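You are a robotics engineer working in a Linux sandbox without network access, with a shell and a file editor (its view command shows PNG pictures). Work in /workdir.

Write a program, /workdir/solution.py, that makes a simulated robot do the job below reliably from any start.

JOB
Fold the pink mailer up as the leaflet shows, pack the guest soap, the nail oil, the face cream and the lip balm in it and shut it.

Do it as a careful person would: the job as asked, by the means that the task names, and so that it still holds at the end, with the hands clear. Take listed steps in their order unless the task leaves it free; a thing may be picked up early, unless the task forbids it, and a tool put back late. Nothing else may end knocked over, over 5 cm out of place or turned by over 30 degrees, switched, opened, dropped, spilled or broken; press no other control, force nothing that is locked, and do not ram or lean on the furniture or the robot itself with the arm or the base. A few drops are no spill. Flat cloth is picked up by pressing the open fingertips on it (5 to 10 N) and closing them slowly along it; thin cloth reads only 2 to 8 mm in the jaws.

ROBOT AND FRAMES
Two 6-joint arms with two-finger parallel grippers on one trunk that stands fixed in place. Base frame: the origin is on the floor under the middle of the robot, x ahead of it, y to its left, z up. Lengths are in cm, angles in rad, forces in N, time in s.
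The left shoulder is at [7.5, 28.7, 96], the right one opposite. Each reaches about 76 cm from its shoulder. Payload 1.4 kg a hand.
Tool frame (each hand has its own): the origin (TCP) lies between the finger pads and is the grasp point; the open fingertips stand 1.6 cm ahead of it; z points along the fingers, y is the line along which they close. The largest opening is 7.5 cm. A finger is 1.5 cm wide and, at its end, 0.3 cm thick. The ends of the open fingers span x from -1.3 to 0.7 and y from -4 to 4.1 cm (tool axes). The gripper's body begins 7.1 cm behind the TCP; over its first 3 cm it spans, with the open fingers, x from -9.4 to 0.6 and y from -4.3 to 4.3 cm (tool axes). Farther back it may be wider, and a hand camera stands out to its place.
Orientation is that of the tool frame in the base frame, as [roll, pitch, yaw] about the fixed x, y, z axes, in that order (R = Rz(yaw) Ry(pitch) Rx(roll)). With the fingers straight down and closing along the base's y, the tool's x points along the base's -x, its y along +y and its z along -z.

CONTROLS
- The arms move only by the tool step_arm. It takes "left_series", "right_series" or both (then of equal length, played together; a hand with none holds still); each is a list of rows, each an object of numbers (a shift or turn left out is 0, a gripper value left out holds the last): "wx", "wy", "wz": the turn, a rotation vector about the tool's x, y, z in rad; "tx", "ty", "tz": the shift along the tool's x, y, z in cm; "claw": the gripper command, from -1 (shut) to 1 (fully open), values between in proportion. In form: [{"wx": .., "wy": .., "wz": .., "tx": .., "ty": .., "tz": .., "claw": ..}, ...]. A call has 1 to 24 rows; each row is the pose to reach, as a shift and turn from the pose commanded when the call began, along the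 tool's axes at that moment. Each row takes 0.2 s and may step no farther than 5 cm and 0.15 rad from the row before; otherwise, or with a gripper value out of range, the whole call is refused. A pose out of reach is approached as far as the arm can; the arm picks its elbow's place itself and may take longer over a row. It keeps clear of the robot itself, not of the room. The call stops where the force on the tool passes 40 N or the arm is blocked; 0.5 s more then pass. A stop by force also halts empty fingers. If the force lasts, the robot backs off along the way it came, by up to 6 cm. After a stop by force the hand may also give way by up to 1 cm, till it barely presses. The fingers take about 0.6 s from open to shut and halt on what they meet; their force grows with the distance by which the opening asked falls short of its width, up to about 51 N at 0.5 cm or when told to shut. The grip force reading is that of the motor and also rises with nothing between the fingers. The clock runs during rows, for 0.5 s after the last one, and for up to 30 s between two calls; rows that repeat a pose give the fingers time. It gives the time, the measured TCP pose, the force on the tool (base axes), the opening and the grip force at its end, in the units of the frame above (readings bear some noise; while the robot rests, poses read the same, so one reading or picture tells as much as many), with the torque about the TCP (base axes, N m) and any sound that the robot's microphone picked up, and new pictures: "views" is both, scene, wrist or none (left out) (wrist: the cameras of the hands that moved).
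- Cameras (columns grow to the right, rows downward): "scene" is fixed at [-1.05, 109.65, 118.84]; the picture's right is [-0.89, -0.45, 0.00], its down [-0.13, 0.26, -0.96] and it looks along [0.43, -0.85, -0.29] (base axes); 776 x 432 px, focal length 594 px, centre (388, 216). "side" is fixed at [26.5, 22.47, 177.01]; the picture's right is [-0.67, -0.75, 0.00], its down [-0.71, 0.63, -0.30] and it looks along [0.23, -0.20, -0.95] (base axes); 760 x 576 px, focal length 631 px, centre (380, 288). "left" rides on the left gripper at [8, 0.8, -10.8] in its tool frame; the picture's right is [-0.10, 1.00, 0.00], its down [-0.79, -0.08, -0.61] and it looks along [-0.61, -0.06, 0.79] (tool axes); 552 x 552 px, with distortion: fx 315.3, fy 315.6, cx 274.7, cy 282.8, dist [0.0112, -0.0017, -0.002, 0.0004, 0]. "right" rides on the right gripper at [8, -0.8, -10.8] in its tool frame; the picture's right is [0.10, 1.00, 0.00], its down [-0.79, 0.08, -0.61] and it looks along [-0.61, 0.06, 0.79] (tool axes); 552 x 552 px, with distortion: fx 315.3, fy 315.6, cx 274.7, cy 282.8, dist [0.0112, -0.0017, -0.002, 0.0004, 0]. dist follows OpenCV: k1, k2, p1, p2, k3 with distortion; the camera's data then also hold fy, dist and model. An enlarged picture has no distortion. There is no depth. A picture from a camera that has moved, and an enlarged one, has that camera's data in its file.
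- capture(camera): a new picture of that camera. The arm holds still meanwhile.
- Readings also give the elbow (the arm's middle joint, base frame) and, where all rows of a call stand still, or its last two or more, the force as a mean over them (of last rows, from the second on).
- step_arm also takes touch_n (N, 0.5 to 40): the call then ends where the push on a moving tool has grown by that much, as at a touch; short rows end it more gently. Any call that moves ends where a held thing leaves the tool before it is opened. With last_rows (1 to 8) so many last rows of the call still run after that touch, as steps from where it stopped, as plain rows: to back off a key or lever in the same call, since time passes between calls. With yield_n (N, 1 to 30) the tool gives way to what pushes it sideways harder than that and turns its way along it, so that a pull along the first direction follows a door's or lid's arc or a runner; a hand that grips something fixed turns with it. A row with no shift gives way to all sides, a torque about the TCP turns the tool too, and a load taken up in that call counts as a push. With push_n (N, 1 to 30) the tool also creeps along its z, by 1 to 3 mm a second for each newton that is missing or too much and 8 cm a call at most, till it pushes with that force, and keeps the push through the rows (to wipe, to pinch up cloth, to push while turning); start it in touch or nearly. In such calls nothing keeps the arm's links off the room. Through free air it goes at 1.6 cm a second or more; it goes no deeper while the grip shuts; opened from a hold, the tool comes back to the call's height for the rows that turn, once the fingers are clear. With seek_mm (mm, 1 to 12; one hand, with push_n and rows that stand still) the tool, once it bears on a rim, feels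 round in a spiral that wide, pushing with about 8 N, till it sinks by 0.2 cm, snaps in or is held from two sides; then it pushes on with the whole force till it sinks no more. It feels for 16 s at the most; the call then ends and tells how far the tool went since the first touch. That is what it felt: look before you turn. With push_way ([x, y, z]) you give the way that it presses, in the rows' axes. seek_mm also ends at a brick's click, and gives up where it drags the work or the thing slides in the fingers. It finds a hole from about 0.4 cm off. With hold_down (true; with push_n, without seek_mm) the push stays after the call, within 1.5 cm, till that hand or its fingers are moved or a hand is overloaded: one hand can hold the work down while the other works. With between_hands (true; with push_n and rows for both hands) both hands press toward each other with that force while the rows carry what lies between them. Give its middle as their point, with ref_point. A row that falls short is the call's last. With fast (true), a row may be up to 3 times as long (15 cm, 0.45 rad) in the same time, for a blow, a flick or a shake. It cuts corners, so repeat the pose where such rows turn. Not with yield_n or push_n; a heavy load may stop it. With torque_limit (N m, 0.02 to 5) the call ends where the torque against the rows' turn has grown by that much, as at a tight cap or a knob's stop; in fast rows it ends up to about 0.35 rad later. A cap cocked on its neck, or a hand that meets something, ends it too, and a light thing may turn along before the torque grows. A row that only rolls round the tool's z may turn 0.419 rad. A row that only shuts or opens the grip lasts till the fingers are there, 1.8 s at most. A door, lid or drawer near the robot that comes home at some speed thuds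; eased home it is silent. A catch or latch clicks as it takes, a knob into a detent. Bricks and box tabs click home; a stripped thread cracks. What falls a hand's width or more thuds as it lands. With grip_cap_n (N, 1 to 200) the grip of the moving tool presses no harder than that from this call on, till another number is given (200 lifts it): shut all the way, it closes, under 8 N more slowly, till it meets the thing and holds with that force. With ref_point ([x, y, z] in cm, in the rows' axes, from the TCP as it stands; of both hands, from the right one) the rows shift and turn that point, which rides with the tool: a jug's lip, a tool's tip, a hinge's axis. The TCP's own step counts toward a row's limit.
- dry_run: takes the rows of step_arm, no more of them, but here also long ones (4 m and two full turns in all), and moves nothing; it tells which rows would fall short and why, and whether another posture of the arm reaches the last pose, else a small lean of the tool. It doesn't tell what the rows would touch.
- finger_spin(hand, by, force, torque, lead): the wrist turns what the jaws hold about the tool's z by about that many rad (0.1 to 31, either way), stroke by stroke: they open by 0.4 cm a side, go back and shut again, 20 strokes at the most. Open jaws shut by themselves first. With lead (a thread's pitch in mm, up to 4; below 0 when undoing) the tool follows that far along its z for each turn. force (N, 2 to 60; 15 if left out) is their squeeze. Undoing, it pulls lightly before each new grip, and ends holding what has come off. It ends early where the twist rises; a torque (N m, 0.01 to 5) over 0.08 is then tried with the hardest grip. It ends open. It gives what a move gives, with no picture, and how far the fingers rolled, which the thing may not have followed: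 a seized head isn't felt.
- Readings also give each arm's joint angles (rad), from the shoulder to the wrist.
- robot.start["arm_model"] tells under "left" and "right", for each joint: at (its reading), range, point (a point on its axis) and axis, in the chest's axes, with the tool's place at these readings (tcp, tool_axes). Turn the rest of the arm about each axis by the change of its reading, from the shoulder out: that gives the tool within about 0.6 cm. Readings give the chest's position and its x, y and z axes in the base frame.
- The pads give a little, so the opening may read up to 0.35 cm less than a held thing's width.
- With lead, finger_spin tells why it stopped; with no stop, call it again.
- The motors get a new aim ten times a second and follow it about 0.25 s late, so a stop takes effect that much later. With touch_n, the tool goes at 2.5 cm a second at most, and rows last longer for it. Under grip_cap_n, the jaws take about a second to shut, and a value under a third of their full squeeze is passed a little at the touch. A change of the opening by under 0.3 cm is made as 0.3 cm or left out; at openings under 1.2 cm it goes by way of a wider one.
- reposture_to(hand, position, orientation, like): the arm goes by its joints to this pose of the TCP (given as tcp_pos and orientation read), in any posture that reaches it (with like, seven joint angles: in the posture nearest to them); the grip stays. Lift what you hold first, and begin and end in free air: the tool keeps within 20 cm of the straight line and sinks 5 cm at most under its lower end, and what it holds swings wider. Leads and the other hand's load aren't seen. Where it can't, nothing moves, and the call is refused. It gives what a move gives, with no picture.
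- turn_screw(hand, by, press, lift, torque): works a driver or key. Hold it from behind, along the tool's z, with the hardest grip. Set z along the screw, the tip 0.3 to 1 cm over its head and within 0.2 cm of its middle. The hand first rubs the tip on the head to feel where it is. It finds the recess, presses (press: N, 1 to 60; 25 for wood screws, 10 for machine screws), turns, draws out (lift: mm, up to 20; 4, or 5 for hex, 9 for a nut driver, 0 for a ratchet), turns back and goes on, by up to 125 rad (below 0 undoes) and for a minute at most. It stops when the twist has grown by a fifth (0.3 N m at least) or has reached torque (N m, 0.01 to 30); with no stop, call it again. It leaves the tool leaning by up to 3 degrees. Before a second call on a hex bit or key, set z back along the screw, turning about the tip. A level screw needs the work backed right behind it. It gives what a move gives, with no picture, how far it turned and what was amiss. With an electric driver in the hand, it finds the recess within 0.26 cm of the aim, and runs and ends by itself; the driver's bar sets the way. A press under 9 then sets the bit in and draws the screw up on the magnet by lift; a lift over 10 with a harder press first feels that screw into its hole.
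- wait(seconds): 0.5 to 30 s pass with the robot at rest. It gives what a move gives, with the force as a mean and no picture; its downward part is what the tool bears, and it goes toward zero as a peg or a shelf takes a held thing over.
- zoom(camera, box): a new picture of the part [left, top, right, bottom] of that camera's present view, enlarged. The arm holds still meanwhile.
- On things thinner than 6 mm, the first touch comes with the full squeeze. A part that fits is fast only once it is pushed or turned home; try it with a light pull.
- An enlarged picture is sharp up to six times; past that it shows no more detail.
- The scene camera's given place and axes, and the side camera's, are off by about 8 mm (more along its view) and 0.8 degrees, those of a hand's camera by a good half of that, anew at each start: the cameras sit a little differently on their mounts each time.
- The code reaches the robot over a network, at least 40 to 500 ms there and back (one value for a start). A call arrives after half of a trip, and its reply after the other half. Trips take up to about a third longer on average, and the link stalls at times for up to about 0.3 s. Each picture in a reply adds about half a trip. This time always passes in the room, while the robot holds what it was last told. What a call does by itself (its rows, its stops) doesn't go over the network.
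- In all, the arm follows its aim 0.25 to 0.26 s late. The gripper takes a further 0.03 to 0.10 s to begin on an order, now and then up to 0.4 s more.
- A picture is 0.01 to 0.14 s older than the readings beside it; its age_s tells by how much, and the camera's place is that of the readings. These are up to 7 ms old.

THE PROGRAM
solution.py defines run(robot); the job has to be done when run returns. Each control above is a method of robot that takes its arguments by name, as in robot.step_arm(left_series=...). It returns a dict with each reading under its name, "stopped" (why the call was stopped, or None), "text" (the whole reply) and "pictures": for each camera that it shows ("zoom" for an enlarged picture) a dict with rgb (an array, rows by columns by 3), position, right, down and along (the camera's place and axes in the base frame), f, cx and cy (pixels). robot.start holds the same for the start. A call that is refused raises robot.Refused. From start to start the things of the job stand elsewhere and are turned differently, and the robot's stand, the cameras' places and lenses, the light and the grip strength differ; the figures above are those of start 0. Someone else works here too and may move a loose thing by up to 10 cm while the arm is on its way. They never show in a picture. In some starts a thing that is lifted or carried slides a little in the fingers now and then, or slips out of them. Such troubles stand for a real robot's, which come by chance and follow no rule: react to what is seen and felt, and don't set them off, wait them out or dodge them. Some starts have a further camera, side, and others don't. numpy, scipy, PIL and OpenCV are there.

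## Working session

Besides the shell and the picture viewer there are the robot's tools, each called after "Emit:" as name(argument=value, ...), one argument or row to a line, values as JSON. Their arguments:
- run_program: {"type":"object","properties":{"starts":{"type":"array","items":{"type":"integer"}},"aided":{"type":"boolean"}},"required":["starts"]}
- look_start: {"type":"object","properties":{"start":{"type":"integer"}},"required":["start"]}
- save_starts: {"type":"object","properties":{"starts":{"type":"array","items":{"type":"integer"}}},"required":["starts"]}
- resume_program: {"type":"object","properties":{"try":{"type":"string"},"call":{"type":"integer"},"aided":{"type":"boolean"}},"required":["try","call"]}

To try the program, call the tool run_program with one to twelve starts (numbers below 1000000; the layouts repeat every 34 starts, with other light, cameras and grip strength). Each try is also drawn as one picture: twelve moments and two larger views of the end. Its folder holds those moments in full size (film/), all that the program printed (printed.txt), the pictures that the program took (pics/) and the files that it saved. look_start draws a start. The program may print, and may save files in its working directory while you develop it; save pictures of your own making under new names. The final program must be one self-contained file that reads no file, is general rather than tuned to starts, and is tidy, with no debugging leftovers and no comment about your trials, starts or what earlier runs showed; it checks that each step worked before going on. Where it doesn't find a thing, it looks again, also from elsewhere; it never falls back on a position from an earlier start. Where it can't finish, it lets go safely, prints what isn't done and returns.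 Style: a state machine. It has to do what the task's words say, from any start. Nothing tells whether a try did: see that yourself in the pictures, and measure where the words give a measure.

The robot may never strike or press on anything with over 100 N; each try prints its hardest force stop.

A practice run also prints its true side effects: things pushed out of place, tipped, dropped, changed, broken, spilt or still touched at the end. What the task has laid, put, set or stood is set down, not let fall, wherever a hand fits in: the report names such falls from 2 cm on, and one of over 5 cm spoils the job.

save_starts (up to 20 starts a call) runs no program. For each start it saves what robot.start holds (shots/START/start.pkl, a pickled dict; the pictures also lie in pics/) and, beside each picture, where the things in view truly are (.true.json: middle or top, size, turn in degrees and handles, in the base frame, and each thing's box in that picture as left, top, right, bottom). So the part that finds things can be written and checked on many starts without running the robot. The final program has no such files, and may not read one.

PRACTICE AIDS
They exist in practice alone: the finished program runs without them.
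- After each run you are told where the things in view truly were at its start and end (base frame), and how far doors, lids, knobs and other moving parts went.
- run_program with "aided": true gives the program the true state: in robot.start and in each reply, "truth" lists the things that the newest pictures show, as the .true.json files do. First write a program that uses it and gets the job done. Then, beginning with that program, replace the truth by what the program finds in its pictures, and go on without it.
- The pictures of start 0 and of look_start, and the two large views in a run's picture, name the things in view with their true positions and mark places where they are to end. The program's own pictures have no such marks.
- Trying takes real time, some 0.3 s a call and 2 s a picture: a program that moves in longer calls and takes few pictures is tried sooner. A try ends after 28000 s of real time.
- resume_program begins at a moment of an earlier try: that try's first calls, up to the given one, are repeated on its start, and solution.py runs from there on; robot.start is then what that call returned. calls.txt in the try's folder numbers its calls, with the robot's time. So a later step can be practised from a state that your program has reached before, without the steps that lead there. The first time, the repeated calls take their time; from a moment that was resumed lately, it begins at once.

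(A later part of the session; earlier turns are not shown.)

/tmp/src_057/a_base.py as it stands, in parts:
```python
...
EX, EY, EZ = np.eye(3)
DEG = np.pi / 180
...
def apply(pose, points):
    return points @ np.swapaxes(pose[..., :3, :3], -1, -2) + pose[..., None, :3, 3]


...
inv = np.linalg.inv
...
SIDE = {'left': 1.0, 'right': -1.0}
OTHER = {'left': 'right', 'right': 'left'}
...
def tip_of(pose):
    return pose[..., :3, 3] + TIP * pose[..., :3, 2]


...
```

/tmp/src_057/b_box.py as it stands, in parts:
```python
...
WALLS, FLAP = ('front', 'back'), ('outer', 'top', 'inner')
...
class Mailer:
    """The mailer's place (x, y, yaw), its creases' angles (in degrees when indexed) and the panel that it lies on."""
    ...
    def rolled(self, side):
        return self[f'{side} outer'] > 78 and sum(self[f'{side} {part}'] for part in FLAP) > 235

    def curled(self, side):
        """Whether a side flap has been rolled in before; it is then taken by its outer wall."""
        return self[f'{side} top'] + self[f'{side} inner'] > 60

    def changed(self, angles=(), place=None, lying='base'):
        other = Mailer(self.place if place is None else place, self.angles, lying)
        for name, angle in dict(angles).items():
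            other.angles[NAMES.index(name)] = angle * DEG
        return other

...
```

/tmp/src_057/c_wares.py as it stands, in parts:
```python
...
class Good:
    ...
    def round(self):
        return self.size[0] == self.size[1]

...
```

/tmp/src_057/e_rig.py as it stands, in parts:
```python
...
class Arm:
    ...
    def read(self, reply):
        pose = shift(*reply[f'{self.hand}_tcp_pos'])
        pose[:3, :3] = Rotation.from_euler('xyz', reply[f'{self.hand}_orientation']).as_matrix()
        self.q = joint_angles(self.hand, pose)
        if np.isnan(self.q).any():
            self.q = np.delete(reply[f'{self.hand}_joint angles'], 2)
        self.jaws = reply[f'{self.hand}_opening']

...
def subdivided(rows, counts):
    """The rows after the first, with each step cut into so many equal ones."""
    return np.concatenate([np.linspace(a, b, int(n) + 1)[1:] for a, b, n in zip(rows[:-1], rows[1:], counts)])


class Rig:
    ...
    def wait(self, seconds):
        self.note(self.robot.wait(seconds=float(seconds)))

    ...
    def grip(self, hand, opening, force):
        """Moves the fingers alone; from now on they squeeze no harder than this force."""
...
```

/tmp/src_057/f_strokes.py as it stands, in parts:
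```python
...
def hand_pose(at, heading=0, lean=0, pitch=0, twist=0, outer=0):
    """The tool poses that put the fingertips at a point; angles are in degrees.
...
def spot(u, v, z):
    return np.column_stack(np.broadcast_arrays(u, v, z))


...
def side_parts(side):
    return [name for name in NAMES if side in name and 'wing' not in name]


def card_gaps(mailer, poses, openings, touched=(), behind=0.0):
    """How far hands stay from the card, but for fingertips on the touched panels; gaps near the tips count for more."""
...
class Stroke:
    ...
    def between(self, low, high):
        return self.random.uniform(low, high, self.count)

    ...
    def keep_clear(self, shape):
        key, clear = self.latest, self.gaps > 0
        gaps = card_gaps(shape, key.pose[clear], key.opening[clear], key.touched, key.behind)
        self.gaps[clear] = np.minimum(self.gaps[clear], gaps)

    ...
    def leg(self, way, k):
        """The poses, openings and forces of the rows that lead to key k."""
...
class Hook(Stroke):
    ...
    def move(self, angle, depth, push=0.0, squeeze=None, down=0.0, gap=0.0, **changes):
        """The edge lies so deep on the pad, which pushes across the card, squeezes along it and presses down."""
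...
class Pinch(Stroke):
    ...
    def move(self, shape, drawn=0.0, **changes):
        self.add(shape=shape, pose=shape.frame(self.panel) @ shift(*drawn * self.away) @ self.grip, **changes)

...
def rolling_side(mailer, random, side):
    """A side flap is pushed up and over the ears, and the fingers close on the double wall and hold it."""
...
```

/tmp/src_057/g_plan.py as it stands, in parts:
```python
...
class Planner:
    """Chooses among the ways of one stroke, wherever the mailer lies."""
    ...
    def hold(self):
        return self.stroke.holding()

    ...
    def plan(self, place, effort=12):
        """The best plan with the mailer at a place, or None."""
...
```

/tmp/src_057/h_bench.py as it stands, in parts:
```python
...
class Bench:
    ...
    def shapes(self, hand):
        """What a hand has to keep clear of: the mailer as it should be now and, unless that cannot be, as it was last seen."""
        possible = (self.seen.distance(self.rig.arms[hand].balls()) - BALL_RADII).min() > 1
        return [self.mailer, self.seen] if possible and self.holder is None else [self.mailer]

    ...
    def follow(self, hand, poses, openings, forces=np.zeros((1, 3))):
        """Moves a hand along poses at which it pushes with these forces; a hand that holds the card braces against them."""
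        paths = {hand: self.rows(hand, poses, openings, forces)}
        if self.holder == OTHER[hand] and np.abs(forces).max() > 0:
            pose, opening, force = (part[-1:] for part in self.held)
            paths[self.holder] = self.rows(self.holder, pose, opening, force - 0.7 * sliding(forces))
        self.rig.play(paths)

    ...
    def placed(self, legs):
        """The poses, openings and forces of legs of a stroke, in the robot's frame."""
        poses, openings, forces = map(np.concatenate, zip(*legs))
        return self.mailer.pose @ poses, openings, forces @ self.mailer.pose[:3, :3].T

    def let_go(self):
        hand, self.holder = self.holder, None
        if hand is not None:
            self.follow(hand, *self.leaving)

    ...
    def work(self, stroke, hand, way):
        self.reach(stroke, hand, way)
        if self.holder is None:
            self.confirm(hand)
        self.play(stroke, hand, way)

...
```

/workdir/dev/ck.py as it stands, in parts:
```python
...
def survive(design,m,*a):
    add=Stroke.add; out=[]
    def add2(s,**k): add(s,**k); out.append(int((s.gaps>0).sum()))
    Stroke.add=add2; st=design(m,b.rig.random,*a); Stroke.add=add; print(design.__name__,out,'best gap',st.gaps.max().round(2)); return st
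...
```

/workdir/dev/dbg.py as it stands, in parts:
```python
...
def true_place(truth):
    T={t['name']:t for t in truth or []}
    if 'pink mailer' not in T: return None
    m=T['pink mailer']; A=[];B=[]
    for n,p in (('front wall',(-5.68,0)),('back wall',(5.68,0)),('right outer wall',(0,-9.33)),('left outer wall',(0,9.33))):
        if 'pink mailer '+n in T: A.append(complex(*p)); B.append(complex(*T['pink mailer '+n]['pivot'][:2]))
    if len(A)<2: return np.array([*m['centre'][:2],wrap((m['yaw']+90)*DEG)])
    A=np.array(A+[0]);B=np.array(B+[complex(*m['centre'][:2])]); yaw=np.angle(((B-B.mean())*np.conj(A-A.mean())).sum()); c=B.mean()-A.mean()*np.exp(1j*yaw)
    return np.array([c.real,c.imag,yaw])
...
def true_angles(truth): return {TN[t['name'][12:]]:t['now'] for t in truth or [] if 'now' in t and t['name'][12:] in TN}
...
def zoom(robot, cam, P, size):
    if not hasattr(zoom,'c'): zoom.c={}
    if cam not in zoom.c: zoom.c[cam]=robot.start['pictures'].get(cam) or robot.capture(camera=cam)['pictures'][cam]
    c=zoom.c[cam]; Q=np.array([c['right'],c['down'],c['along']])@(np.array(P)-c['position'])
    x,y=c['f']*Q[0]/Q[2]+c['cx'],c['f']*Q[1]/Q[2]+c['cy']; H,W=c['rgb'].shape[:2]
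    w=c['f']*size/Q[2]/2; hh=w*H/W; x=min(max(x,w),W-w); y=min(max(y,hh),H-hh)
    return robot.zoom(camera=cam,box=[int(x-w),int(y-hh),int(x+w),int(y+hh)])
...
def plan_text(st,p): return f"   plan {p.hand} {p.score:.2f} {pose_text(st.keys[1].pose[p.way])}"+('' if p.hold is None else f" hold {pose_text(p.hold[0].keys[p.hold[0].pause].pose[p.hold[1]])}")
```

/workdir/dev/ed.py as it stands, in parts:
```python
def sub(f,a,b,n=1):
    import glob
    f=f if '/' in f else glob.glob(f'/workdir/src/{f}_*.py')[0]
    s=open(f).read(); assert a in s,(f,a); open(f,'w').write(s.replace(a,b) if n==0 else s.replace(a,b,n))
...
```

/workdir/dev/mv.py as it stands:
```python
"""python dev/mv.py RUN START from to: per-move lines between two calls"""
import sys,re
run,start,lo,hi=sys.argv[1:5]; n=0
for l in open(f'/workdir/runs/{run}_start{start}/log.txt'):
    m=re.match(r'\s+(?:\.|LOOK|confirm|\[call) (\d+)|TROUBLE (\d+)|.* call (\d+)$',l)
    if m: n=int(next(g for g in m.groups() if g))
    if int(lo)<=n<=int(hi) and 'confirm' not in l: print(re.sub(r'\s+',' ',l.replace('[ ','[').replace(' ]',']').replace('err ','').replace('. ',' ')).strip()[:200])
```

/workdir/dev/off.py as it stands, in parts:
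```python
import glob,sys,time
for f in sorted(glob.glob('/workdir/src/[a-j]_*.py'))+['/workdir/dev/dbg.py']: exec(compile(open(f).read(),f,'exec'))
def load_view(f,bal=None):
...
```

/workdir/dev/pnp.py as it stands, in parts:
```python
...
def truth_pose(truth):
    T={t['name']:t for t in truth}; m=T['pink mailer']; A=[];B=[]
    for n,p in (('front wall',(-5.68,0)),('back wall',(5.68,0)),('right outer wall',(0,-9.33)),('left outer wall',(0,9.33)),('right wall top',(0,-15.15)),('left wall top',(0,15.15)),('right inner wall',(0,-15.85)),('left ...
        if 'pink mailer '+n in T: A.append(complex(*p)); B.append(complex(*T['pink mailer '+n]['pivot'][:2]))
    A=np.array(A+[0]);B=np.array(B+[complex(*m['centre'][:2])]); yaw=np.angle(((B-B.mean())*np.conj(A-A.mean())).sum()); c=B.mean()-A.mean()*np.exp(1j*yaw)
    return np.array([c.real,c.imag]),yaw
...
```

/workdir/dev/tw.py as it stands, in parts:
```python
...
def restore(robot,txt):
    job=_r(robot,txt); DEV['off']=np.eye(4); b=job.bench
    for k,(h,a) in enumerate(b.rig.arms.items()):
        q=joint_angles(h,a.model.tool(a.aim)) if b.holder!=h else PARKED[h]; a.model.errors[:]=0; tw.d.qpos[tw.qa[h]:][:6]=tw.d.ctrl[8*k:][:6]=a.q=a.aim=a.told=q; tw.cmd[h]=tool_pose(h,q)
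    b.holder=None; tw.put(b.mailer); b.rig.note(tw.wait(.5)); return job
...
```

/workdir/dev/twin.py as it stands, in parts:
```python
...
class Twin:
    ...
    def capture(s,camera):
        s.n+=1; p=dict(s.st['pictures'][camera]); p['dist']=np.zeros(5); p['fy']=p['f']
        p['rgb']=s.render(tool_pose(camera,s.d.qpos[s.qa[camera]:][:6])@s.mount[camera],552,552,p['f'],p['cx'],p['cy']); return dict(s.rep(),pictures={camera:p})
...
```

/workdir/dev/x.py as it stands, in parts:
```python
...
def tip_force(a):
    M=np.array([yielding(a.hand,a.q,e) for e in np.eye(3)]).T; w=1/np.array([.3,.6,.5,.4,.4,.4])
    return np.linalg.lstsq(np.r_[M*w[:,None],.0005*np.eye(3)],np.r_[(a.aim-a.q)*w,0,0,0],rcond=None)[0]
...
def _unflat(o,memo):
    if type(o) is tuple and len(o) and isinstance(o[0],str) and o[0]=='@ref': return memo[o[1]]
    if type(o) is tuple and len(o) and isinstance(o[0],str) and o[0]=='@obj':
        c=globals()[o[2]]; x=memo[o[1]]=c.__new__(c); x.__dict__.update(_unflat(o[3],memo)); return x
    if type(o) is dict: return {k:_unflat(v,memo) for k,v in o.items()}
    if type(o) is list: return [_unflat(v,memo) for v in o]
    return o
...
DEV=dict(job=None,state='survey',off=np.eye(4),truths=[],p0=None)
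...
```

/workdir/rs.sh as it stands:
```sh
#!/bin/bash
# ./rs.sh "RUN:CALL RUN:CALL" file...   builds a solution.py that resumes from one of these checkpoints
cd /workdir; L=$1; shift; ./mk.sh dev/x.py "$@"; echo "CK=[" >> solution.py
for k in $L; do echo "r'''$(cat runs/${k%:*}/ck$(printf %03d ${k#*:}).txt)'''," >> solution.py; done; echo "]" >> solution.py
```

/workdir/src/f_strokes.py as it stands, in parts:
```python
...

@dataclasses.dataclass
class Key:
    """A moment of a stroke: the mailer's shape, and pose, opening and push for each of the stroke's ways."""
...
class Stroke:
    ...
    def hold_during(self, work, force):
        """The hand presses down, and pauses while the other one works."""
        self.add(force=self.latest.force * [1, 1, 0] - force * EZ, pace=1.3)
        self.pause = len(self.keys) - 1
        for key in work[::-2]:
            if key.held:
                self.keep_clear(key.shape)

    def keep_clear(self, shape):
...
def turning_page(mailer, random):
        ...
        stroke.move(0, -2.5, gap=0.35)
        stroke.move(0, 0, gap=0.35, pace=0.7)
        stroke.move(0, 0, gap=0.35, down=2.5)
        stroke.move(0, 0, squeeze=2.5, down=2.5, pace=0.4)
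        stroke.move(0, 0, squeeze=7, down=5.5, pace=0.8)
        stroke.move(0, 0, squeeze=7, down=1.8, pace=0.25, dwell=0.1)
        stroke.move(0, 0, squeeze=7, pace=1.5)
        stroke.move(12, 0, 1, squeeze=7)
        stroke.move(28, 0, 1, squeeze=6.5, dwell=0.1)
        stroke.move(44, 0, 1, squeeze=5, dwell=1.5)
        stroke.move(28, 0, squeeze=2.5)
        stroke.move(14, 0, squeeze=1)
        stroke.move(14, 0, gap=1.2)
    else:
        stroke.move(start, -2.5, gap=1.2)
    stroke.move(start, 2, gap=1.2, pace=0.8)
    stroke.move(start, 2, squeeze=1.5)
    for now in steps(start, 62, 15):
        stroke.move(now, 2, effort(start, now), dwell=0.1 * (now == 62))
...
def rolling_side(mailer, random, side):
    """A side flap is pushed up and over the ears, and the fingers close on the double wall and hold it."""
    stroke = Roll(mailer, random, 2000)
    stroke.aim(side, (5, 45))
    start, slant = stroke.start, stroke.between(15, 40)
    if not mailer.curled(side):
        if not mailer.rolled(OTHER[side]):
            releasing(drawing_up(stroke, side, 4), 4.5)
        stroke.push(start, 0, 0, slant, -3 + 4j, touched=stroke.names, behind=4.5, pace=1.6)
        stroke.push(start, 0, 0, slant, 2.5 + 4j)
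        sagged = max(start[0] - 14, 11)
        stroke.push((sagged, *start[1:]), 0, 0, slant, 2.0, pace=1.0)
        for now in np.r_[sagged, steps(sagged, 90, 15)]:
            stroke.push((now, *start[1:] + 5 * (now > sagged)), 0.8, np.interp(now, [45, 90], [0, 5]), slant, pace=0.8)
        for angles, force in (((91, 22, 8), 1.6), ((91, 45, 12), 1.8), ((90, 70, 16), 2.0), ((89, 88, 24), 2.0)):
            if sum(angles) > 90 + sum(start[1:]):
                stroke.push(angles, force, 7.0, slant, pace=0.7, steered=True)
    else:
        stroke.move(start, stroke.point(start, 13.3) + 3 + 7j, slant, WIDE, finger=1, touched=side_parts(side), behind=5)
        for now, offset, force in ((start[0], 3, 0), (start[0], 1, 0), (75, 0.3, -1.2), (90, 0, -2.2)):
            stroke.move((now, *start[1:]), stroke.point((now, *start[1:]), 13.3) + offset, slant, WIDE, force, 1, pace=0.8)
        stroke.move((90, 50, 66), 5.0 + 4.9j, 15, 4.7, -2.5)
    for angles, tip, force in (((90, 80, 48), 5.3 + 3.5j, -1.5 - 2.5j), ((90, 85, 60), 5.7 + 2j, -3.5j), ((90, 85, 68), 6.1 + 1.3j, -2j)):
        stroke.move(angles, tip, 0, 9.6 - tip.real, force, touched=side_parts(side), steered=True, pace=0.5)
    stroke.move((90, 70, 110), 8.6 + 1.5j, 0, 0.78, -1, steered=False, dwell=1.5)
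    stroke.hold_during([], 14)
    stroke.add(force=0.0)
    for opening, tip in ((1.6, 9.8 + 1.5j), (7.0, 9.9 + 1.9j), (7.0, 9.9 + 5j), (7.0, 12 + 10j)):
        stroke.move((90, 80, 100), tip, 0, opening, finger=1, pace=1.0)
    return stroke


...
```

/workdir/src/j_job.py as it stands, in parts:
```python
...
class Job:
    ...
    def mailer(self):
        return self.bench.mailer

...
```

```bash
cd /workdir && cat > /tmp/t1.py <<'E'
import glob
exec(''.join(open(f).read() for f in sorted(glob.glob('/workdir/src/[a-j]_*.py'))))
m=Mailer((37,17,0.36)).changed({'front':80,'back':35})
for h in (90,-90):
    P=hand_pose(spot(-0.2,-19.3,0.3),h)
    print(h,np.round(P[0,:3,0],1),[(a,round(float(card_gaps(m.changed({'back':a}),P,np.array([6.4]),('right inner','right top','right outer'),6)[0]),1)) for a in range(80,146,5)])
E
python /tmp/t1.py; python dev/mv.py 057 14 52 206 | cut -c1-220
```

```text
90 [-0. -1. -0.] [(80, 1.0), (85, 0.4), (90, -0.2), (95, -0.8), (100, -1.2), (105, -1.4), (110, -1.1), (115, -1.3), (120, -1.6), (125, -0.7), (130, -1.4), (135, -0.8), (140, -0.3), (145, -1.4)]
-90 [-0.  1. -0.] [(80, 4.7), (85, 4.6), (90, 4.0), (95, 2.8), (100, 1.6), (105, 0.3), (110, -0.9), (115, -1.5), (120, -0.2), (125, 1.0), (130, 2.3), (135, 3.5), (140, 4.7), (145, 4.7)]
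drag to (38.23 8.04 96.3) call 52
-> (38.23 8.04 96.3)
LOOK 62 153s n2 sh0.97 cpu4 (39.13 10.82 79.4)
(-0.02 -0.01 -0.0)
plan right -0.99 [-8.1,2.9,0.8] up[-1,3,9] cam[0,-10,3] hold [13.1,3.1,0.7] up[6,4,7] cam[6,4,-7] call 62
65 l [-0.2 1.1 -0.5] F [-0.5 -0.5 -19.4] jaw 3.91
67 r [0.3 0.4 0.] F [7.3 -1.5 -3.9] jaw 7.5
68 r [-0.4 0.3 -0.6] F [6.3 -0.4 -1.9] jaw 5.66
69 r [-1.6 0.3 -1.3] F [5.8 0 -2.3] jaw 3.44
72 r [0.9 0.2 0.3] F [-0.1 -0.3 -0.3] jaw 2.44
73 r [1.6 0.3 0.4] F [-0.1 0.1 0.4] jaw 0.0
TROUBLE 73 the right hand has missed the card
75 l [-0 -0.1 0.1] F [-0.6 -0.8 -2.7] jaw 3.91
LOOK 79 201s n2 sh0.98 cpu5 (39.13 10.71 79.0)
(-0.07 -0.00 -0.0)
-- turning_page
drag to (37.18 7.47 93.3) call 79
-> (37.18 7.47 93.3)
LOOK 89 235s n2 sh0.96 cpu5 (37.49 9.30 86.2)
(-0.10 0.02 -0.2)
plan right -0.53 [-8.1,2.9,0.8] up[-1,4,9] cam[0,9,-4] hold [13.7,2.4,0.7] up[6,2,8] cam[7,2,-7] call 89
92 l [0.2 0.4 -0.1] F [-1 -0.3 -20.4] jaw 4.3
94 r [0.3 0.5 0.1] F [6.9 -0.7 -3.] jaw 7.5
95 r [-0.3 0.5 -0.5] F [6.4 -0.3 -1.6] jaw 5.68
96 r [1.1 0.7 -0.4] F [2.8 -0.1 -1.] jaw 3.4
99 r [0.7 -0.4 0.3] F [0.1 1.1 0.7] jaw 2.51
100 r [1.6 0 0.6] F [0 0 0.] jaw 0.0
TROUBLE 100 the right hand has missed the card
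102 l [-0 -0 0.] F [-0.5 -0.4 -1.6] jaw 4.3
LOOK 106 282s n2 sh0.97 cpu5 (37.51 9.21 86.1)
(-0.08 0.08 -0.0)
-- turning_page
plan right -0.47 [-8.1,2.9,0.9] up[-1,3,9] cam[0,9,-3] hold [11.2,2.8,0.7] up[7,1,7] cam[7,1,-7] call 106
109 l [0.1 0.6 -0.2] F [ 0.4 -0 -17.4] jaw 6.01
111 r [0.3 0.3 0.2] F [7 -0.3 -2.9] jaw 7.5
112 r [-0.3 0.3 -0.3] F [6.5 0.3 -1.9] jaw 5.66
113 r [1.8 0.3 -0.2] F [1.3 0.6 0.1] jaw 3.37
116 r [0.9 -0.1 0.3] F [0 -0.1 0.3] jaw 2.38
117 r [1.5 0.1 0.6] F [0.4 -0.3 -0.3] jaw 0.0
TROUBLE 117 the right hand has missed the card
119 l [-0.1 0 0.] F [-0.7 -0.1 -3.] jaw 6.01
LOOK 123 328s n2 sh0.96 cpu5 (37.51 9.12 86.2) lw=3
(-0.08 0.07 -0.1)
-- turning_page
drag to (34.32 8.66 98.0) call 123
-> (34.32 8.66 98.0)
LOOK 132 364s n2 sh0.91 cpu4 (35.12 9.08 90.6)
(-0.01 0.04 0.0)
plan right -0.64 [-8.1,4.2,1.0] up[-2,2,10] cam[0,10,-2] hold [13.7,7.3,0.4] up[1,-1,10] cam[-8,5,2] call 132
135 l [0.2 0.3 -0.] F [-0.2 0.1 -18.8] jaw 4.7
137 r [0.3 0.1 0.1] F [6.7 -0.1 -1.8] jaw 7.5
138 r [-0.4 0.1 -0.5] F [6.2 0.5 -0.3] jaw 5.66
139 r [1.4 0.1 -0.3] F [1.8 0.3 0.6] jaw 3.37
142 r [0.7 -0.3 0.2] F [0.3 0.4 0.8] jaw 2.44
143 r [1.4 -0.1 0.5] F [0.3 -0.1 -0.3] jaw 0.0
TROUBLE 143 the right hand has missed the card
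145 l [0 0 -0.] F [-0.3 0.3 -1.7] jaw 4.7
LOOK 149 411s n2 sh0.85 cpu4 (35.02 9.01 90.7) front=3 lbe=3 lo=12 lt=30 li=24
(-0.08 0.12 0.4) lbe=3 lo=13 lt=31 li=25
-- turning_page
drag to (39.44 7.39 77.8) call 149
-> (39.44 7.39 77.8)
LOOK 158 450s n2 sh0.98 cpu4 (39.00 7.25 82.9)
(-0.02 0.03 -0.2)
plan right -1.16 [-8.1,-4.6,0.9] up[-1,5,8] cam[1,8,-5] hold [12.7,-2.1,0.7] up[6,1,8] cam[8,1,-6] call 158
161 l [0.1 0.5 -0.2] F [-0.4 -0 -19.2] jaw 6.38
163 r [0.3 0.4 0.1] F [6.8 -0.7 -3.1] jaw 7.5
164 r [-0.3 0.4 -0.6] F [6.4 0.2 -2.1] jaw 5.67
165 r [-1.7 0.4 -1.4] F [5.7 0.9 -1.2] jaw 3.42
168 r [-2.7 0.2 0.1] F [5.8 -1.6 -3.5] jaw 2.51
TROUBLE 168 the right hand has lost the card
170 l [-0.1 0.1 -0.] F [0.1 0 -1.5] jaw 6.4
LOOK 174 495s n2 sh0.97 cpu4 (39.01 7.13 82.9) front=3 back=9
(0.00 0.10 -0.2)
-- turning_page
drag to (40.46 6.53 73.2) call 174
-> (40.46 6.53 73.2)
LOOK 183 528s n2 sh0.96 cpu5 (40.26 6.78 74.2) back=6
(-0.01 0.01 -0.2)
plan right -0.27 [-8.1,4.0,0.7] up[-1,2,10] cam[0,-10,2] hold [12.3,3.8,0.7] up[4,6,7] cam[4,6,-7] call 183
186 l [-0.1 0.8 -0.6] F [-0.3 0.4 -20.1] jaw 4.7
188 r [0.5 0.3 0.2] F [6.8 -1 -3.6] jaw 7.5
189 r [1.1 0.3 0.2] F [5 -0.8 -2.5] jaw 5.66
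190 r [1.5 0.4 -0.6] F [1.6 0.5 -0.7] jaw 3.42
193 r [-0.3 -0.2 -0.2] F [1.5 0.3 0.] jaw 2.39
194 r [0.3 0.1 0.1] F [1.6 0.1 -0.1] jaw 0.22
196 r [1.1 -0.1 1.4] F [-0.4 -0.8 -2.4] jaw 0.22
197 l [-0.2 -0.1 0.] F [-0.1 -1.4 -3.1] jaw 4.7
199 r [0.5 -0.1 0.3] F [-0.4 -0.3 -1.] jaw 0.22
201 r [0.1 0.1 -0.] F [0.1 -0.3 -0.4] jaw 4.47
LOOK 205 602s n2 sh0.95 cpu5 (40.59 7.50 73.6) front=62 back=35 lid=3
(0.08 0.00 0.0)
-- raising_front 143 20
plan right -0.20 [-8.3,-4.2,4.3] up[-2,0,10] cam[0,10,0] hold [2.3,13.2,0.3] up[0,0,10] cam[-10,2,0] call 205
```

```bash
cd /workdir && cat > dev/true.py <<'E'
import sys,pickle
for a in sys.argv[1:]:
    r,ns=a.split(':')
    for n in ns.split(','):
        d=pickle.load(open(f'/workdir/runs/{r}/look{int(n):03d}.pkl','rb')); A=d['A']
        print(r,n,' '.join(f"{''.join(w[0] for w in k.split()) if ' ' in k else k}={v:.1f}" for k,v in A.items() if abs(v)>1))
E
python dev/true.py 057_start10:289,301,316,332,351 057_start7:314,329 057_start46:344,359,405 055_start5:310,360 2>&1 | cut -c1-220; python dev/mv.py 057 46 344 360; cat src/e_rig.py | sed -n 1,140p
```

```text
057_start10 289 lw=1.4 li=69.2 rt=69.6 lt=36.9 lid=-1.4 lfe=87.3 ri=109.0 rfe=89.5
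057_start10 301 rt=69.5 ri=108.9 ro=89.8 rfe=89.5 lid=-1.2 rbe=89.5 lw=1.4 li=69.2
057_start10 316 rt=69.8 ri=107.6 ro=89.7 rfe=89.5 rbe=89.5 li=69.1 lw=1.4
057_start10 332 rt=69.8 lw=1.3 li=68.1 lt=44.4 front=91.2 ri=106.6 rfe=89.5
057_start10 351 lw=1.3 ri=63.2 li=69.9 lt=43.4 rt=51.4 rfe=85.6 front=81.9
057_start7 314 rt=76.7 lid=-1.4 ri=102.4 ro=89.7 rfe=89.5 rbe=89.5 li=70.1
057_start7 329 li=70.0 lt=34.1 lfe=87.6 front=91.3 lbe=84.5 lo=50.3
057_start46 344 rw=1.3 rt=69.5 rfe=89.5 ri=109.1 ro=89.9 lt=92.9 rbe=89.5
057_start46 359 lt=94.1 front=88.1 lfe=89.5 rw=1.3 li=85.2 lo=89.5 ri=67.5
057_start46 405 rt=75.6 rw=1.3 front=91.3 lt=94.1 rfe=89.5 ri=103.5 ro=89.7
Traceback (most recent call last):
  File "/workdir/dev/true.py", line 5, in <module>
    d=pickle.load(open(f'/workdir/runs/{r}/look{int(n):03d}.pkl','rb')); A=d['A']
                  ~~~~^^^^^^^^^^^^^^^^^^^^^^^^^^^^^^^^^^^^^^^^^^^^^^^^
FileNotFoundError: [Errno 2] No such file or directory: '/workdir/runs/055_start5/look310.pkl'
LOOK 344 1005s n2 sh0.92 cpu5 (43.34 0.88 11.9) front=91 back=88 lfe=84 lbe=85 lo=89 lt=93 li=86 rfe=88 rbe=82 ro=89 rt=93 ri=86
(0.11 -0.05 -0.3) rbe=-8 rt=24 ri=-23
-- pressing_ridge left
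plan left -0.07 [-0.5,9.1,4.2] up[-4,8,4] cam[-9,-3,-2] hold [-5.6,-6.2,3.1] up[0,0,10] cam[0,-10,0] call 344
348 r [-0 -0 -0.1] F [-0.2 0 0.2] jaw 0.23
349 r [-0.2 0.1 -0.3] F [-0.2 -0 -13.8] jaw 0.23
352 l [-0.6 0.1 -0.6] F [-1.3 -0.3 -20.5] jaw 5.38
354 l [0.1 0 -0.1] F [0.4 -1 -0.5] jaw 7.45
355 r [-0.1 -0.1 -0.3] F [0 0.4 0.7] jaw 3.51
LOOK 359 1052s n2 sh0.87 cpu4 (52.64 -5.34 35.8) front=88 back=89 lfe=80 lbe=81 lo=90 lt=93 li=86 rfe=88 rbe=81 ro=58 rt=92 ri=86
(0.07 -0.01 0.1) lfe=-9 ri=18
-- pressing_ridge right
carry to (41.49 1.26 30.4) call 359


# ---------------------------------------------------------------- moving

ROWS = 24  # in one call


class Arm:
    """One arm's model, what it was last told, and points around the thing that it carries (in the tool frame)."""

    def __init__(self, hand, start):
        self.hand = hand
        self.read(start)
        picture = start['pictures'][hand]
        camera = shift(*picture['position'])
        camera[:3, :3] = Rotation.from_matrix(np.array([picture[k] for k in ('right', 'down', 'along')]).T).as_matrix()
        self.model = ArmModel(hand, inv(tool_pose(hand, self.q)) @ camera)
        self.balance = WhiteBalance()
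        self.lags = [np.array([0.25, 0.84, 0.49, 0.55, 0.46, 0.44]) * DEG]
        self.opening, self.load = self.jaws, None
        self.forget_aim()

    def read(self, reply):
        pose = shift(*reply[f'{self.hand}_tcp_pos'])
        pose[:3, :3] = Rotation.from_euler('xyz', reply[f'{self.hand}_orientation']).as_matrix()
        self.q = joint_angles(self.hand, pose)
        if np.isnan(self.q).any():
            self.q = np.delete(reply[f'{self.hand}_joint angles'], 2)
        self.jaws = reply[f'{self.hand}_opening']

    def forget_aim(self):
        self.aim, self.told, self.way, self.adrift = self.q, self.q, np.zeros(6), True

    @property
    def pose(self):
        return self.model.tool(self.q, self.way)

    def loaded_pose(self, force):
        return self.model.tool(self.q - UNREAD_GIVE * yielding(self.hand, self.q, force), self.way)

    @property
    def aimed_pose(self):
        return self.model.tool(self.aim)

    def balls(self):
        return arm_balls(self.model, self.q, self.jaws)

    def orders(self, path):
        """The angles to ask for along a path: each joint is led by as much as its friction holds it back."""
        lead = np.median(self.lags, 0) - self.model.errors[ArmModel.BACKLASH]
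        orders = []
        for q in path:
            self.way = np.where(np.abs(q - self.aim) > 2e-4, np.sign(q - self.aim), self.way)
            self.aim = q
            orders.append(np.clip(q + lead * self.way, JOINT_LOW + 0.01, JOINT_HIGH - 0.01))
        return np.array(orders)

    def series(self, rows):
        """The rows (six joint angles and the opening) as the robot takes them."""
        moves = as_six(inv(tool_pose(self.hand, self.told)) @ tool_pose(self.hand, rows[:, :6]))
        self.told, self.opening = rows[-1, :6], rows[-1, 6]
        return [dict(zip(('tx', 'ty', 'tz', 'wx', 'wy', 'wz', 'claw'), map(float, row)))
                for row in np.c_[moves, np.clip(2 * rows[:, 6] / WIDE - 1, -1, 1)]]


def strides(poses):
    """The shift and the turn from each pose to the next."""
    six = as_six(inv(poses[:-1]) @ poses[1:])
    return np.linalg.norm(six[:, :3], axis=1), np.linalg.norm(six[:, 3:], axis=1)


def subdivided(rows, counts):
    """The rows after the first, with each step cut into so many equal ones."""
    return np.concatenate([np.linspace(a, b, int(n) + 1)[1:] for a, b, n in zip(rows[:-1], rows[1:], counts)])


class Rig:
    """Moves the arms along true poses and takes views."""

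    def __init__(self, robot):
        self.robot = robot
        self.arms = {hand: Arm(hand, robot.start) for hand in SIDE}
        self.room = Room()
        self.random = np.random.default_rng(0)
        self.reply = robot.start
        self.clicks = 0

    def note(self, reply):
        self.reply = reply
        self.clicks += sum(line.count('click') for line in reply['text'].splitlines() if line.startswith('heard'))
        for arm in self.arms.values():
            arm.read(reply)

    def view(self, hand, picture=None):
        arm = self.arms[hand]
        picture = picture or self.robot.capture(camera=hand)['pictures'][hand]
        balls = np.r_[np.c_[arm.balls(), BALL_RADII + 0.35][BEHIND_TIP < 10],
                      np.c_[self.arms[OTHER[hand]].balls(), BALL_RADII + 0.5]]
        return View(picture, arm.balance, hand, arm.q, arm.way, arm.model.camera(arm.q, arm.way), balls)

    def wait(self, seconds):
        self.note(self.robot.wait(seconds=float(seconds)))

    def play(self, paths):
        """Runs paths of rows (six joint angles and the opening), one for each hand that moves."""
        length, orders = max(len(path) for path in paths.values()), {}
        for hand, path in paths.items():
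            path = np.asarray(path)[np.minimum(np.arange(length), len(path) - 1)]
            if joint_room(path[:, :6]).min() < -0.03:
                raise Trouble(f'the {hand} arm cannot reach')
            orders[hand] = np.c_[self.arms[hand].orders(path[:, :6]), path[:, 6]]
        orders = {hand: orders.get(hand, np.tile([*arm.told, arm.opening], (length, 1))) for hand, arm in self.arms.items()}
        while any(len(rows) for rows in orders.values()):
            orders = self.step(orders)

    def step(self, orders):
        """Makes one call out of the first of these orders and returns those that are left."""
        orders = {hand: np.r_[[[*self.arms[hand].told, self.arms[hand].opening]], rows] for hand, rows in orders.items()}
        far, turned = np.max([strides(tool_pose(hand, rows[:, :6])) for hand, rows in orders.items()], 0)
        counts = np.ceil(np.maximum(far / 4.6, turned / 0.14) + 1e-6)
        orders = {hand: np.r_[rows[:1], subdivided(rows, counts)] for hand, rows in orders.items()}
        self.note(self.robot.step_arm(**{f'{hand}_series': self.arms[hand].series(rows[1:ROWS + 1]) for hand, rows in orders.items()}))
        done = self.rows_done(orders)
        return {hand: rows[done + 1:] for hand, rows in orders.items()}

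    def rows_done(self, orders):
        """How many rows the last call has run; if it ended early, what the arms are told now is worked out."""
        short = re.search(r'(\w+) hand out of reach.*?row (\d+).*?short by ([\d.]+) cm', self.reply['text'])
        lost_touch = re.search(r'row (\d+).*held thing left', self.reply['stopped'] or '')
        if lost_touch:
            for arm in self.arms.values():
                arm.told, arm.adrift = arm.q, True
            return int(lost_touch[1]) - 1
        if not short and not self.reply['stopped']:
            return ROWS
        if "robot's body" in self.reply['text']:
            self.room.body_front = min(self.room.body_front + 0.5, 18.6)
        for hand, arm in self.arms.items():
            arm.forget_aim()
            if not self.reply['stopped']:
```

```bash
cd /workdir && sed -n 140,175p src/e_rig.py; grep -n "grip_cap" src/*.py; sed -n 278,284p runs/057_start10/calls.txt | cut -c1-300; cat dev/dbg.py | head -60; cat dev/ed.py
```

```text
            if not self.reply['stopped']:
                ends = orders[hand][int(short[2]) - 1:][:2, :6]
                share = min(float(short[3]) / (strides(tool_pose(hand, ends))[0][0] + 0.01), 1) * (hand == short[1])
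                arm.told = ends[1] + share * (ends[0] - ends[1])
        raise Trouble(f'a move was cut short: {self.reply["stopped"] or "out of reach"}')

    def grip(self, hand, opening, force):
        """Moves the fingers alone; from now on they squeeze no harder than this force."""
        self.arms[hand].opening = opening
        rows = [{'claw': float(2 * opening / WIDE - 1)}] * 6
        self.note(self.robot.step_arm(**{f'{hand}_series': rows}, grip_cap_n=float(force)))
        if self.reply['stopped']:
            for arm in self.arms.values():
                arm.told, arm.adrift = arm.q, True

    def clearance(self, hand, q, opening, things=()):
        """For each posture, the smallest gap of the arm and its load to the room, the other arm and the things."""
        arm = self.arms[hand]
        balls = arm_balls(arm.model, q, opening)
        gaps = [self.room.gaps(balls).min(-1), self.room.body_gap(balls), gap_between(balls, self.arms[OTHER[hand]].balls()) - 1.5]
        gaps += [(thing.distance(balls) - BALL_RADII).min(-1) for thing in things]
        if arm.load is not None:
            gaps += [thing.distance(apply(arm.model.tool(q), arm.load)).min(-1) for thing in things]
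        return np.min(gaps, 0)

    def detour(self, hand, ends, size):
        """Random postures between two ends: the hand draws back from each, and swings out by about this much."""
        model = self.arms[hand].model
        up, back = self.random.uniform(0, [[8], [10]], (2, 2)) * self.random.integers(0, 2, (2, 2))
        drawn = shift(z=up) @ model.tool(ends) @ shift(z=-back)
        near = model.joints(drawn)
        far = model.joints(shift(*size * (self.random.normal(0, 6, (2, 3)) + [-5, 3 * SIDE[hand], 7]).T) @ drawn)
        far = far + self.random.uniform(0, 0.4) * (far[::-1] - far) * self.random.integers(0, 2, (2, 1))
        vias = np.r_[near[:1], far, near[1:]]
        return np.r_[ends[:1], np.clip(vias[np.isfinite(vias).all(1)], JOINT_LOW + 0.06, JOINT_HIGH - 0.06), ends[1:]]

src/e_rig.py:150:        self.note(self.robot.step_arm(**{f'{hand}_series': rows}, grip_cap_n=float(force)))
278 860.3 s step_arm
279 861.3 s step_arm
280 862.9 s step_arm
281 864.5 s wait
282 866.0 s step_arm
283 871.0 s step_arm
284 874.5 s step_arm

import pickle
np.set_printoptions(precision=2, suppress=True, linewidth=200)
def log(*a):
    if log.echo: print(*a)
    else:
        with open('log.txt','a') as f: print(*a,file=f)
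log.echo=False
class Spy:
    """counts calls, keeps truth"""
    def __init__(s, robot): s.r=robot; s.start=robot.start; s.n=0; s.truth=robot.start.get('truth'); s.Refused=robot.Refused; s.t=0
    def __getattr__(s, k):
        f=getattr(s.r,k)
        def g(**kw):
            s.n+=1; r=f(**kw)
            if r.get('pictures'): s.truth=r.get('truth')
            s.t=r.get('time_s',s.t)
            for l in r['text'].split('\n'):
                if any(w in l.lower() for w in ('sound','heard','click','thud','short')): log('   [call',s.n,']',l[:200])
            return r
        return g
_view=Rig.view
def _saving_view(self, hand, picture=None):
    picture = picture or self.robot.capture(camera=hand)['pictures'][hand]
    v=_view(self,hand,picture); p=dict(picture); p['rgb']=cv2.imencode('.jpg',p['rgb'],[cv2.IMWRITE_JPEG_QUALITY,97,cv2.IMWRITE_JPEG_SAMPLING_FACTOR,cv2.IMWRITE_JPEG_SAMPLING_FACTOR_444])[1]
    if not getattr(self.robot,'twin',0) == 1:
        pickle.dump(dict(pic=p,hand=hand,q=v.q,way=v.way,pose=v.pose,own=self.arms[hand].balls(),other=self.arms[OTHER[hand]].balls(),counts=self.arms[hand].balance.counts,truth=self.robot.truth,jaws=self.arms[hand].jaws),open(f'view{self.robot.n:03d}{hand[0]}.pkl','wb'))
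    return v
Rig.view=_saving_view
Spy.twin=0
def true_place(truth):
    T={t['name']:t for t in truth or []}
    if 'pink mailer' not in T: return None
    m=T['pink mailer']; A=[];B=[]
    for n,p in (('front wall',(-5.68,0)),('back wall',(5.68,0)),('right outer wall',(0,-9.33)),('left outer wall',(0,9.33))):
        if 'pink mailer '+n in T: A.append(complex(*p)); B.append(complex(*T['pink mailer '+n]['pivot'][:2]))
    if len(A)<2: return np.array([*m['centre'][:2],wrap((m['yaw']+90)*DEG)])
    A=np.array(A+[0]);B=np.array(B+[complex(*m['centre'][:2])]); yaw=np.angle(((B-B.mean())*np.conj(A-A.mean())).sum()); c=B.mean()-A.mean()*np.exp(1j*yaw)
    return np.array([c.real,c.imag,yaw])
TN={'front wall':'front','back wall':'back','lid':'lid','tuck flap':'tuck'}
for _s in SIDE: TN.update({f'{_s} front ear':f'{_s} front ear',f'{_s} back ear':f'{_s} back ear',f'{_s} outer wall':f'{_s} outer',f'{_s} wall top':f'{_s} top',f'{_s} inner wall':f'{_s} inner',f'{_s} lid wing':f'{_s} wing'})
def true_angles(truth): return {TN[t['name'][12:]]:t['now'] for t in truth or [] if 'now' in t and t['name'][12:] in TN}
def brief(d): return ' '.join(f"{''.join(w[0] for w in k.split()) if ' ' in k else k}={v:.0f}" for k,v in sorted(d.items(),key=lambda e:NAMES.index(e[0])) if abs(v)>=2.5)
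def pp(p): return 'None' if p is None else f'({p[0]:.2f} {p[1]:.2f} {p[2]/DEG:.1f})'
def zoom(robot, cam, P, size):
    if not hasattr(zoom,'c'): zoom.c={}
    if cam not in zoom.c: zoom.c[cam]=robot.start['pictures'].get(cam) or robot.capture(camera=cam)['pictures'][cam]
    c=zoom.c[cam]; Q=np.array([c['right'],c['down'],c['along']])@(np.array(P)-c['position'])
    x,y=c['f']*Q[0]/Q[2]+c['cx'],c['f']*Q[1]/Q[2]+c['cy']; H,W=c['rgb'].shape[:2]
    w=c['f']*size/Q[2]/2; hh=w*H/W; x=min(max(x,w),W-w); y=min(max(y,hh),H-hh)
    return robot.zoom(camera=cam,box=[int(x-w),int(y-hh),int(x+w),int(y+hh)])
def hzoom(rig,h,P,size):
    a=rig.arms[h]; c=rig.robot.start['pictures'].get(h) or dict(f=315,cx=276,cy=276); Q=apply(inv(a.model.camera(a.q,a.way)),np.array([P]))[0]
    x,y=c['f']*Q[0]/Q[2]+c['cx'],c['f']*Q[1]/Q[2]+c['cy']; w=c['f']*size/Q[2]/2; x,y=np.clip([x,y],w,552-w)
    return rig.robot.zoom(camera=h,box=[int(x-w),int(y-w),int(x+w),int(y+w)])

def pose_text(P): return f"{np.round((P@[0,0,TIP,1])[:3],1).tolist()} up{np.round(-P[:3,2]*10).astype(int).tolist()} cam{np.round(P[:3,0]*10).astype(int).tolist()}".replace(', ',',')
def plan_text(st,p): return f"   plan {p.hand} {p.score:.2f} {pose_text(st.keys[1].pose[p.way])}"+('' if p.hold is None else f" hold {pose_text(p.hold[0].keys[p.hold[0].pause].pose[p.hold[1]])}")
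def sub(f,a,b,n=1):
    import glob
    f=f if '/' in f else glob.glob(f'/workdir/src/{f}_*.py')[0]
    s=open(f).read(); assert a in s,(f,a); open(f,'w').write(s.replace(a,b) if n==0 else s.replace(a,b,n))
def block(f,head,new):
    """replace the def/class that starts with head"""
    import glob,re
    f=f if '/' in f else glob.glob(f'/workdir/src/{f}_*.py')[0]
    L=open(f).read().split('\n'); i=[k for k,l in enumerate(L) if l.lstrip().startswith(head)]; assert len(i)==1,(f,head,i); i=i[0]
    ind=len(L[i])-len(L[i].lstrip()); j=i+1
    while j<len(L) and (not L[j].strip() or len(L[j])-len(L[j].lstrip())>ind): j+=1
    while not L[j-1].strip(): j-=1
    if not new:
        while j<len(L) and not L[j].strip(): j+=1
    open(f,'w').write('\n'.join(L[:i]+(new.strip('\n').split('\n') if new else [])+L[j:]))
```

```bash
cd /workdir && cat > /tmp/e1.py <<'E'
exec(open('/workdir/dev/ed.py').read())
sub('f','''        for key in work[::-2]:
            if key.held:
                self.keep_clear(key.shape)
''','''        for shape in swept([key.shape for key in work if key.held]):
            self.keep_clear(shape)
''')
sub('f','''@dataclasses.dataclass
class Key:''','''def swept(shapes):
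    """The shapes that the mailer has on its way through these, about ten degrees apart."""
    passed = shapes[:1]
    for last, shape in zip(shapes, shapes[1:]):
        count = np.abs(shape.angles - last.angles).max() // (3 * DEG) * (shape.lying == last.lying)
        for angles in subdivided([last.angles, shape.angles], [count + 1]):
            near = 9 * DEG if (angles != shape.angles).any() else 4 * DEG
            if all(np.abs(angles - other.angles).max() > near for other in passed):
                passed.append(Mailer(shape.place, angles, shape.lying))
    return passed


@dataclasses.dataclass
class Key:''')
sub('f','''        stroke.move(28, 0, 1, squeeze=6.5, dwell=0.1)
        stroke.move(44, 0, 1, squeeze=5, dwell=1.5)
''','''        stroke.move(28, 0, 1, squeeze=6.5)
        stroke.move(40, 0, 1, squeeze=5.5)
        stroke.move(50, 0, 1, squeeze=4.5, dwell=1.5)
''')
sub('f','''    start, slant = stroke.start, stroke.between(15, 40)
    if not mailer.curled(side):
''','''    start, slant = stroke.start, stroke.between(15, 40)
    if mailer.rolled(side):
        for tip in (7 + 9.5j, 7 + 1.8j):
            stroke.move(start, tip, 0, 4.0, touched=side_parts(side), behind=5)
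    elif not mailer.curled(side):
''')
sub('f','''        stroke.move(angles, tip, 0, 9.6 - tip.real, force, touched=side_parts(side), steered=True, pace=0.5)
''','''        if not mailer.rolled(side):
            stroke.move(angles, tip, 0, 9.6 - tip.real, force, touched=side_parts(side), steered=True, pace=0.5)
''')
E
python /tmp/e1.py
cat > dev/e60.py <<'E'
def peek(job,txt,side='right'):
    b=job.bench; r=b.rig.robot; a=b.rig.arms[b.holder or side]
    T=(zoom(r,'scene',apply(b.mailer.pose,np.array([[0,9.*SIDE[side],3]]))[0],30).get('truth') or [])+(r.capture(camera=a.hand).get('truth') or [])
    A=true_angles(T); R=b.mailer.pose
    print(r.n,txt,' '.join(f"{''.join(w[0] for w in k.split()) if ' ' in k else k}={v:.1f}" for k,v in sorted(A.items()) if k in WALLS or k in [f'{side} {p}' for p in FLAP]),'tip',np.round(apply(inv(R),tip_of(a.pose)[None])[0],2),'F',np.round(tip_force(a)@R[:3,:3],1),'jaw',a.jaws,b.rig.reply[a.hand+'_finger_force'],'clicks',b.rig.clicks,b.rig.reply['stopped'] or '')
def press(b,f0,f1):
    P,o,F=(p[-1:] for p in b.held); fs=np.linspace(f0,f1,5)
    b.follow(b.holder,np.repeat(P,5,0),np.full(5,b.rig.arms[b.holder].opening),F*[1,1,0]-np.outer(fs,EZ))
def clamp(job,side):
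    b=job.bench; st=rolling_side(b.mailer,b.rig.random,side); st.keys[st.pause].force=st.keys[st.pause-1].force
    p=Planner(b.rig,st).plan(b.mailer.place); print(plan_text(st,p))
    park=b.park; b.work(p.hold[0],OTHER[p.hand],p.hold[1]); b.work(st,p.hand,p.way)
def before(job):
    b=job.bench; peek(job,'start'); clamp(job,'right'); peek(job,'clamped'); h=b.holder
    if VARIANT==1:
        b.rig.grip(h,0.0,6); peek(job,'cap6'); b.rig.wait(2); peek(job,'wait')
        press(b,0,7); peek(job,'7'); press(b,7,14); peek(job,'14'); press(b,14,20); peek(job,'20'); press(b,20,0); b.rig.grip(h,1.6,200)
    if VARIANT==2:
        press(b,0,14); peek(job,'14'); press(b,14,20); peek(job,'20'); press(b,20,26); peek(job,'26'); press(b,26,0)
    b.leaving=tuple(x[6:] for x in b.leaving); b.let_go(); peek(job,'released')
    raise Stop
def main(robot):
    job=DEV['job']=restore(robot,CK)
    try: before(job)
    except Stop: pass
E
echo "VARIANT=1" > /tmp/v.py; ./rs.sh 057_start10:301 dev/e60.py /tmp/v.py; cat dev/tw.py dev/ck.py; ls shots
```

```text
# run the current solution.py (a resume program) on the twin: python dev/tw.py LAYOUT
exec(compile(open('/workdir/solution.py').read(),'/workdir/solution.py','exec')); import sys,os,glob; exec(open('/workdir/dev/twin.py').read()); log.echo=True; os.chdir('/tmp')
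tw=Twin(int(sys.argv[1])); _r=restore; Spy.twin=1
def restore(robot,txt):
    job=_r(robot,txt); DEV['off']=np.eye(4); b=job.bench
    for k,(h,a) in enumerate(b.rig.arms.items()):
        q=joint_angles(h,a.model.tool(a.aim)) if b.holder!=h else PARKED[h]; a.model.errors[:]=0; tw.d.qpos[tw.qa[h]:][:6]=tw.d.ctrl[8*k:][:6]=a.q=a.aim=a.told=q; tw.cmd[h]=tool_pose(h,q)
    b.holder=None; tw.put(b.mailer); b.rig.note(tw.wait(.5)); return job
try: main(tw)
finally: tw.film and tw.save(4,20)
# exec this after ./rs.sh: gives tw,b on the twin
exec(open('/workdir/dev/tw.py').read().split('try: main')[0].replace('int(sys.argv[1])','LAYOUT'))
job=DEV["job"]=restore(tw,CK); b=job.bench
def survive(design,m,*a):
    add=Stroke.add; out=[]
    def add2(s,**k): add(s,**k); out.append(int((s.gaps>0).sum()))
    Stroke.add=add2; st=design(m,b.rig.random,*a); Stroke.add=add; print(design.__name__,out,'best gap',st.gaps.max().round(2)); return st
def fmap(st,places=((36,6),(42,8),(46,14),(40,22)),yaws=range(-60,70,20)):
    P=Planner(b.rig,st); t=time.time()
    print('        ',' '.join(f'{y:5d}' for y in yaws))
    for x,y in places:
        ps=[P.plan(np.array([x,y,a*DEG]),4) for a in yaws]; print(f'{x:3d} {y:3d} ',' '.join('    -' if p is None else f'{p.hand[0]}{-p.score:4.2f}' for p in ps))
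0
1
10
11
12
13
14
15
16
17
18
19
2
20
21
22
3
4
5
6
7
8
9
```

```bash
cd /workdir && cat > /tmp/t2.py <<'E'
LAYOUT=10; exec(open('/workdir/dev/ck.py').read())
t=time.time(); st=survive(rolling_side,b.mailer,'right'); p=Planner(b.rig,st).plan(b.mailer.place); print(p and plan_text(st,p),time.time()-t)
print(st.pause,len(st.keys)); L=b.placed([st.leg(p.way,k) for k in range(st.pause+1,len(st.keys))]); print(L[1],L[2][:8])
E
timeout 200 python /tmp/t2.py
```

```text
Traceback (most recent call last):
  File "/tmp/t2.py", line 1, in <module>
    LAYOUT=10; exec(open('/workdir/dev/ck.py').read())
               ~~~~^^^^^^^^^^^^^^^^^^^^^^^^^^^^^^^^^^^
  File "<string>", line 2, in <module>
  File "<string>", line 3, in <module>
  File "<string>", line 52, in __init__
KeyError: 10
```

```bash
cd /workdir && sed -n 48,56p dev/twin.py | cut -c1-300; grep -h "^SURVEY" runs/057_start1[04]/log.txt
```

```text
    class Refused(Exception): pass
    twin=1; truth=None
    def __init__(s,n,edge=None):
        s.st=pickle.load(open(f'/workdir/shots/{n}/start.pkl','rb')); T=true_things(n); s.n=0; s.film=[]; s.maxf=0
        s.rooms=pickle.load(open('/workdir/dev/rooms.pkl','rb')); dp=s.rooms[n]['depth']; s.room=s.rooms[n]
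        s.m=m=mujoco.MjModel.from_xml_string(twin_xml(T,(-dp[0,70],dp[0,70]-dp[0,71]))); s.d=d=mujoco.MjData(m)
        s.qa={h:m.joint(h+'0').qposadr[0] for h in SIDE}; s.ca=m.joint('c1').qposadr[0]; s.ci=np.array([m.joint(f'c{i}').qposadr[0] for i in range(1,17)]); s.cj=[m.joint(f'c{i}').id for i in range(1,17)]; s.k0=m.jnt_stiffness[s.cj]/PAR['K']*np.r_[[PAR['My']]*4,[PAR['Ms']]*12]; dof=m.jnt_dofadr[s.cj]
        for k,h in enumerate(SIDE):
            a=Arm(h,s.st); s.mount[h]=a.model.camera_mount; d.qpos[s.qa[h]:][:8]=d.ctrl[8*k:][:8]=[*a.q,.0375,.0375]; s.cmd[h]=tool_pose(h,a.q); s.claw[h]=1
SURVEY 54 true (44.16 32.14 23.7) (44.16 32.14 23.7) est (44.37 32.03 23.5) misfit 38 views 20 / 23 spots 0 edge 30.5 board [ 53. -16.  74.]
SURVEY 52 true (45.20 18.60 44.0) (45.20 18.60 44.0) est (45.76 18.62 44.2) misfit 46 views 19 / 22 spots 0 edge 23.0 board [ 43. -19.  74.]
```

```bash
cd /workdir && python - <<'E'
s=open('dev/twin.py').read()
s=s.replace("s.rooms=pickle.load(open('/workdir/dev/rooms.pkl','rb')); dp=","s.rooms=pickle.load(open('/workdir/dev/rooms.pkl','rb'))\n        if n not in s.rooms: s.rooms[n]=dict(depth=_unflat(pickle.loads(zlib.decompress(base64.b85decode(CK[0])))['job'],{}).rig.room.depth.astype(float))\n        dp=")
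open('dev/twin.py','w').write(s)
E
timeout 200 python /tmp/t2.py
```

```text
rolling_side [1512, 484, 219, 219, 219, 219, 219, 219, 219] best gap 0.22
   plan right -2.47 [-0.6,-9.0,2.0] up[-4,0,9] cam[-9,0,-4] hold [-5.6,3.1,3.5] up[0,6,8] cam[0,8,-6] 0.2996361255645752
3 9
[0.78 0.78 0.78 0.78 0.78 1.6  2.68 3.76 4.84 5.92 7.   7.   7.   7.   7.   7.   7.   7.   7.   7.   7.  ] [[ -0.2    0.77 -11.2 ]
 [ -0.15   0.58  -8.4 ]
 [ -0.1    0.39  -5.6 ]
 [ -0.05   0.19  -2.8 ]
 [  0.     0.     0.  ]
 [  0.     0.     0.  ]
 [  0.     0.     0.  ]
 [  0.     0.     0.  ]]
```

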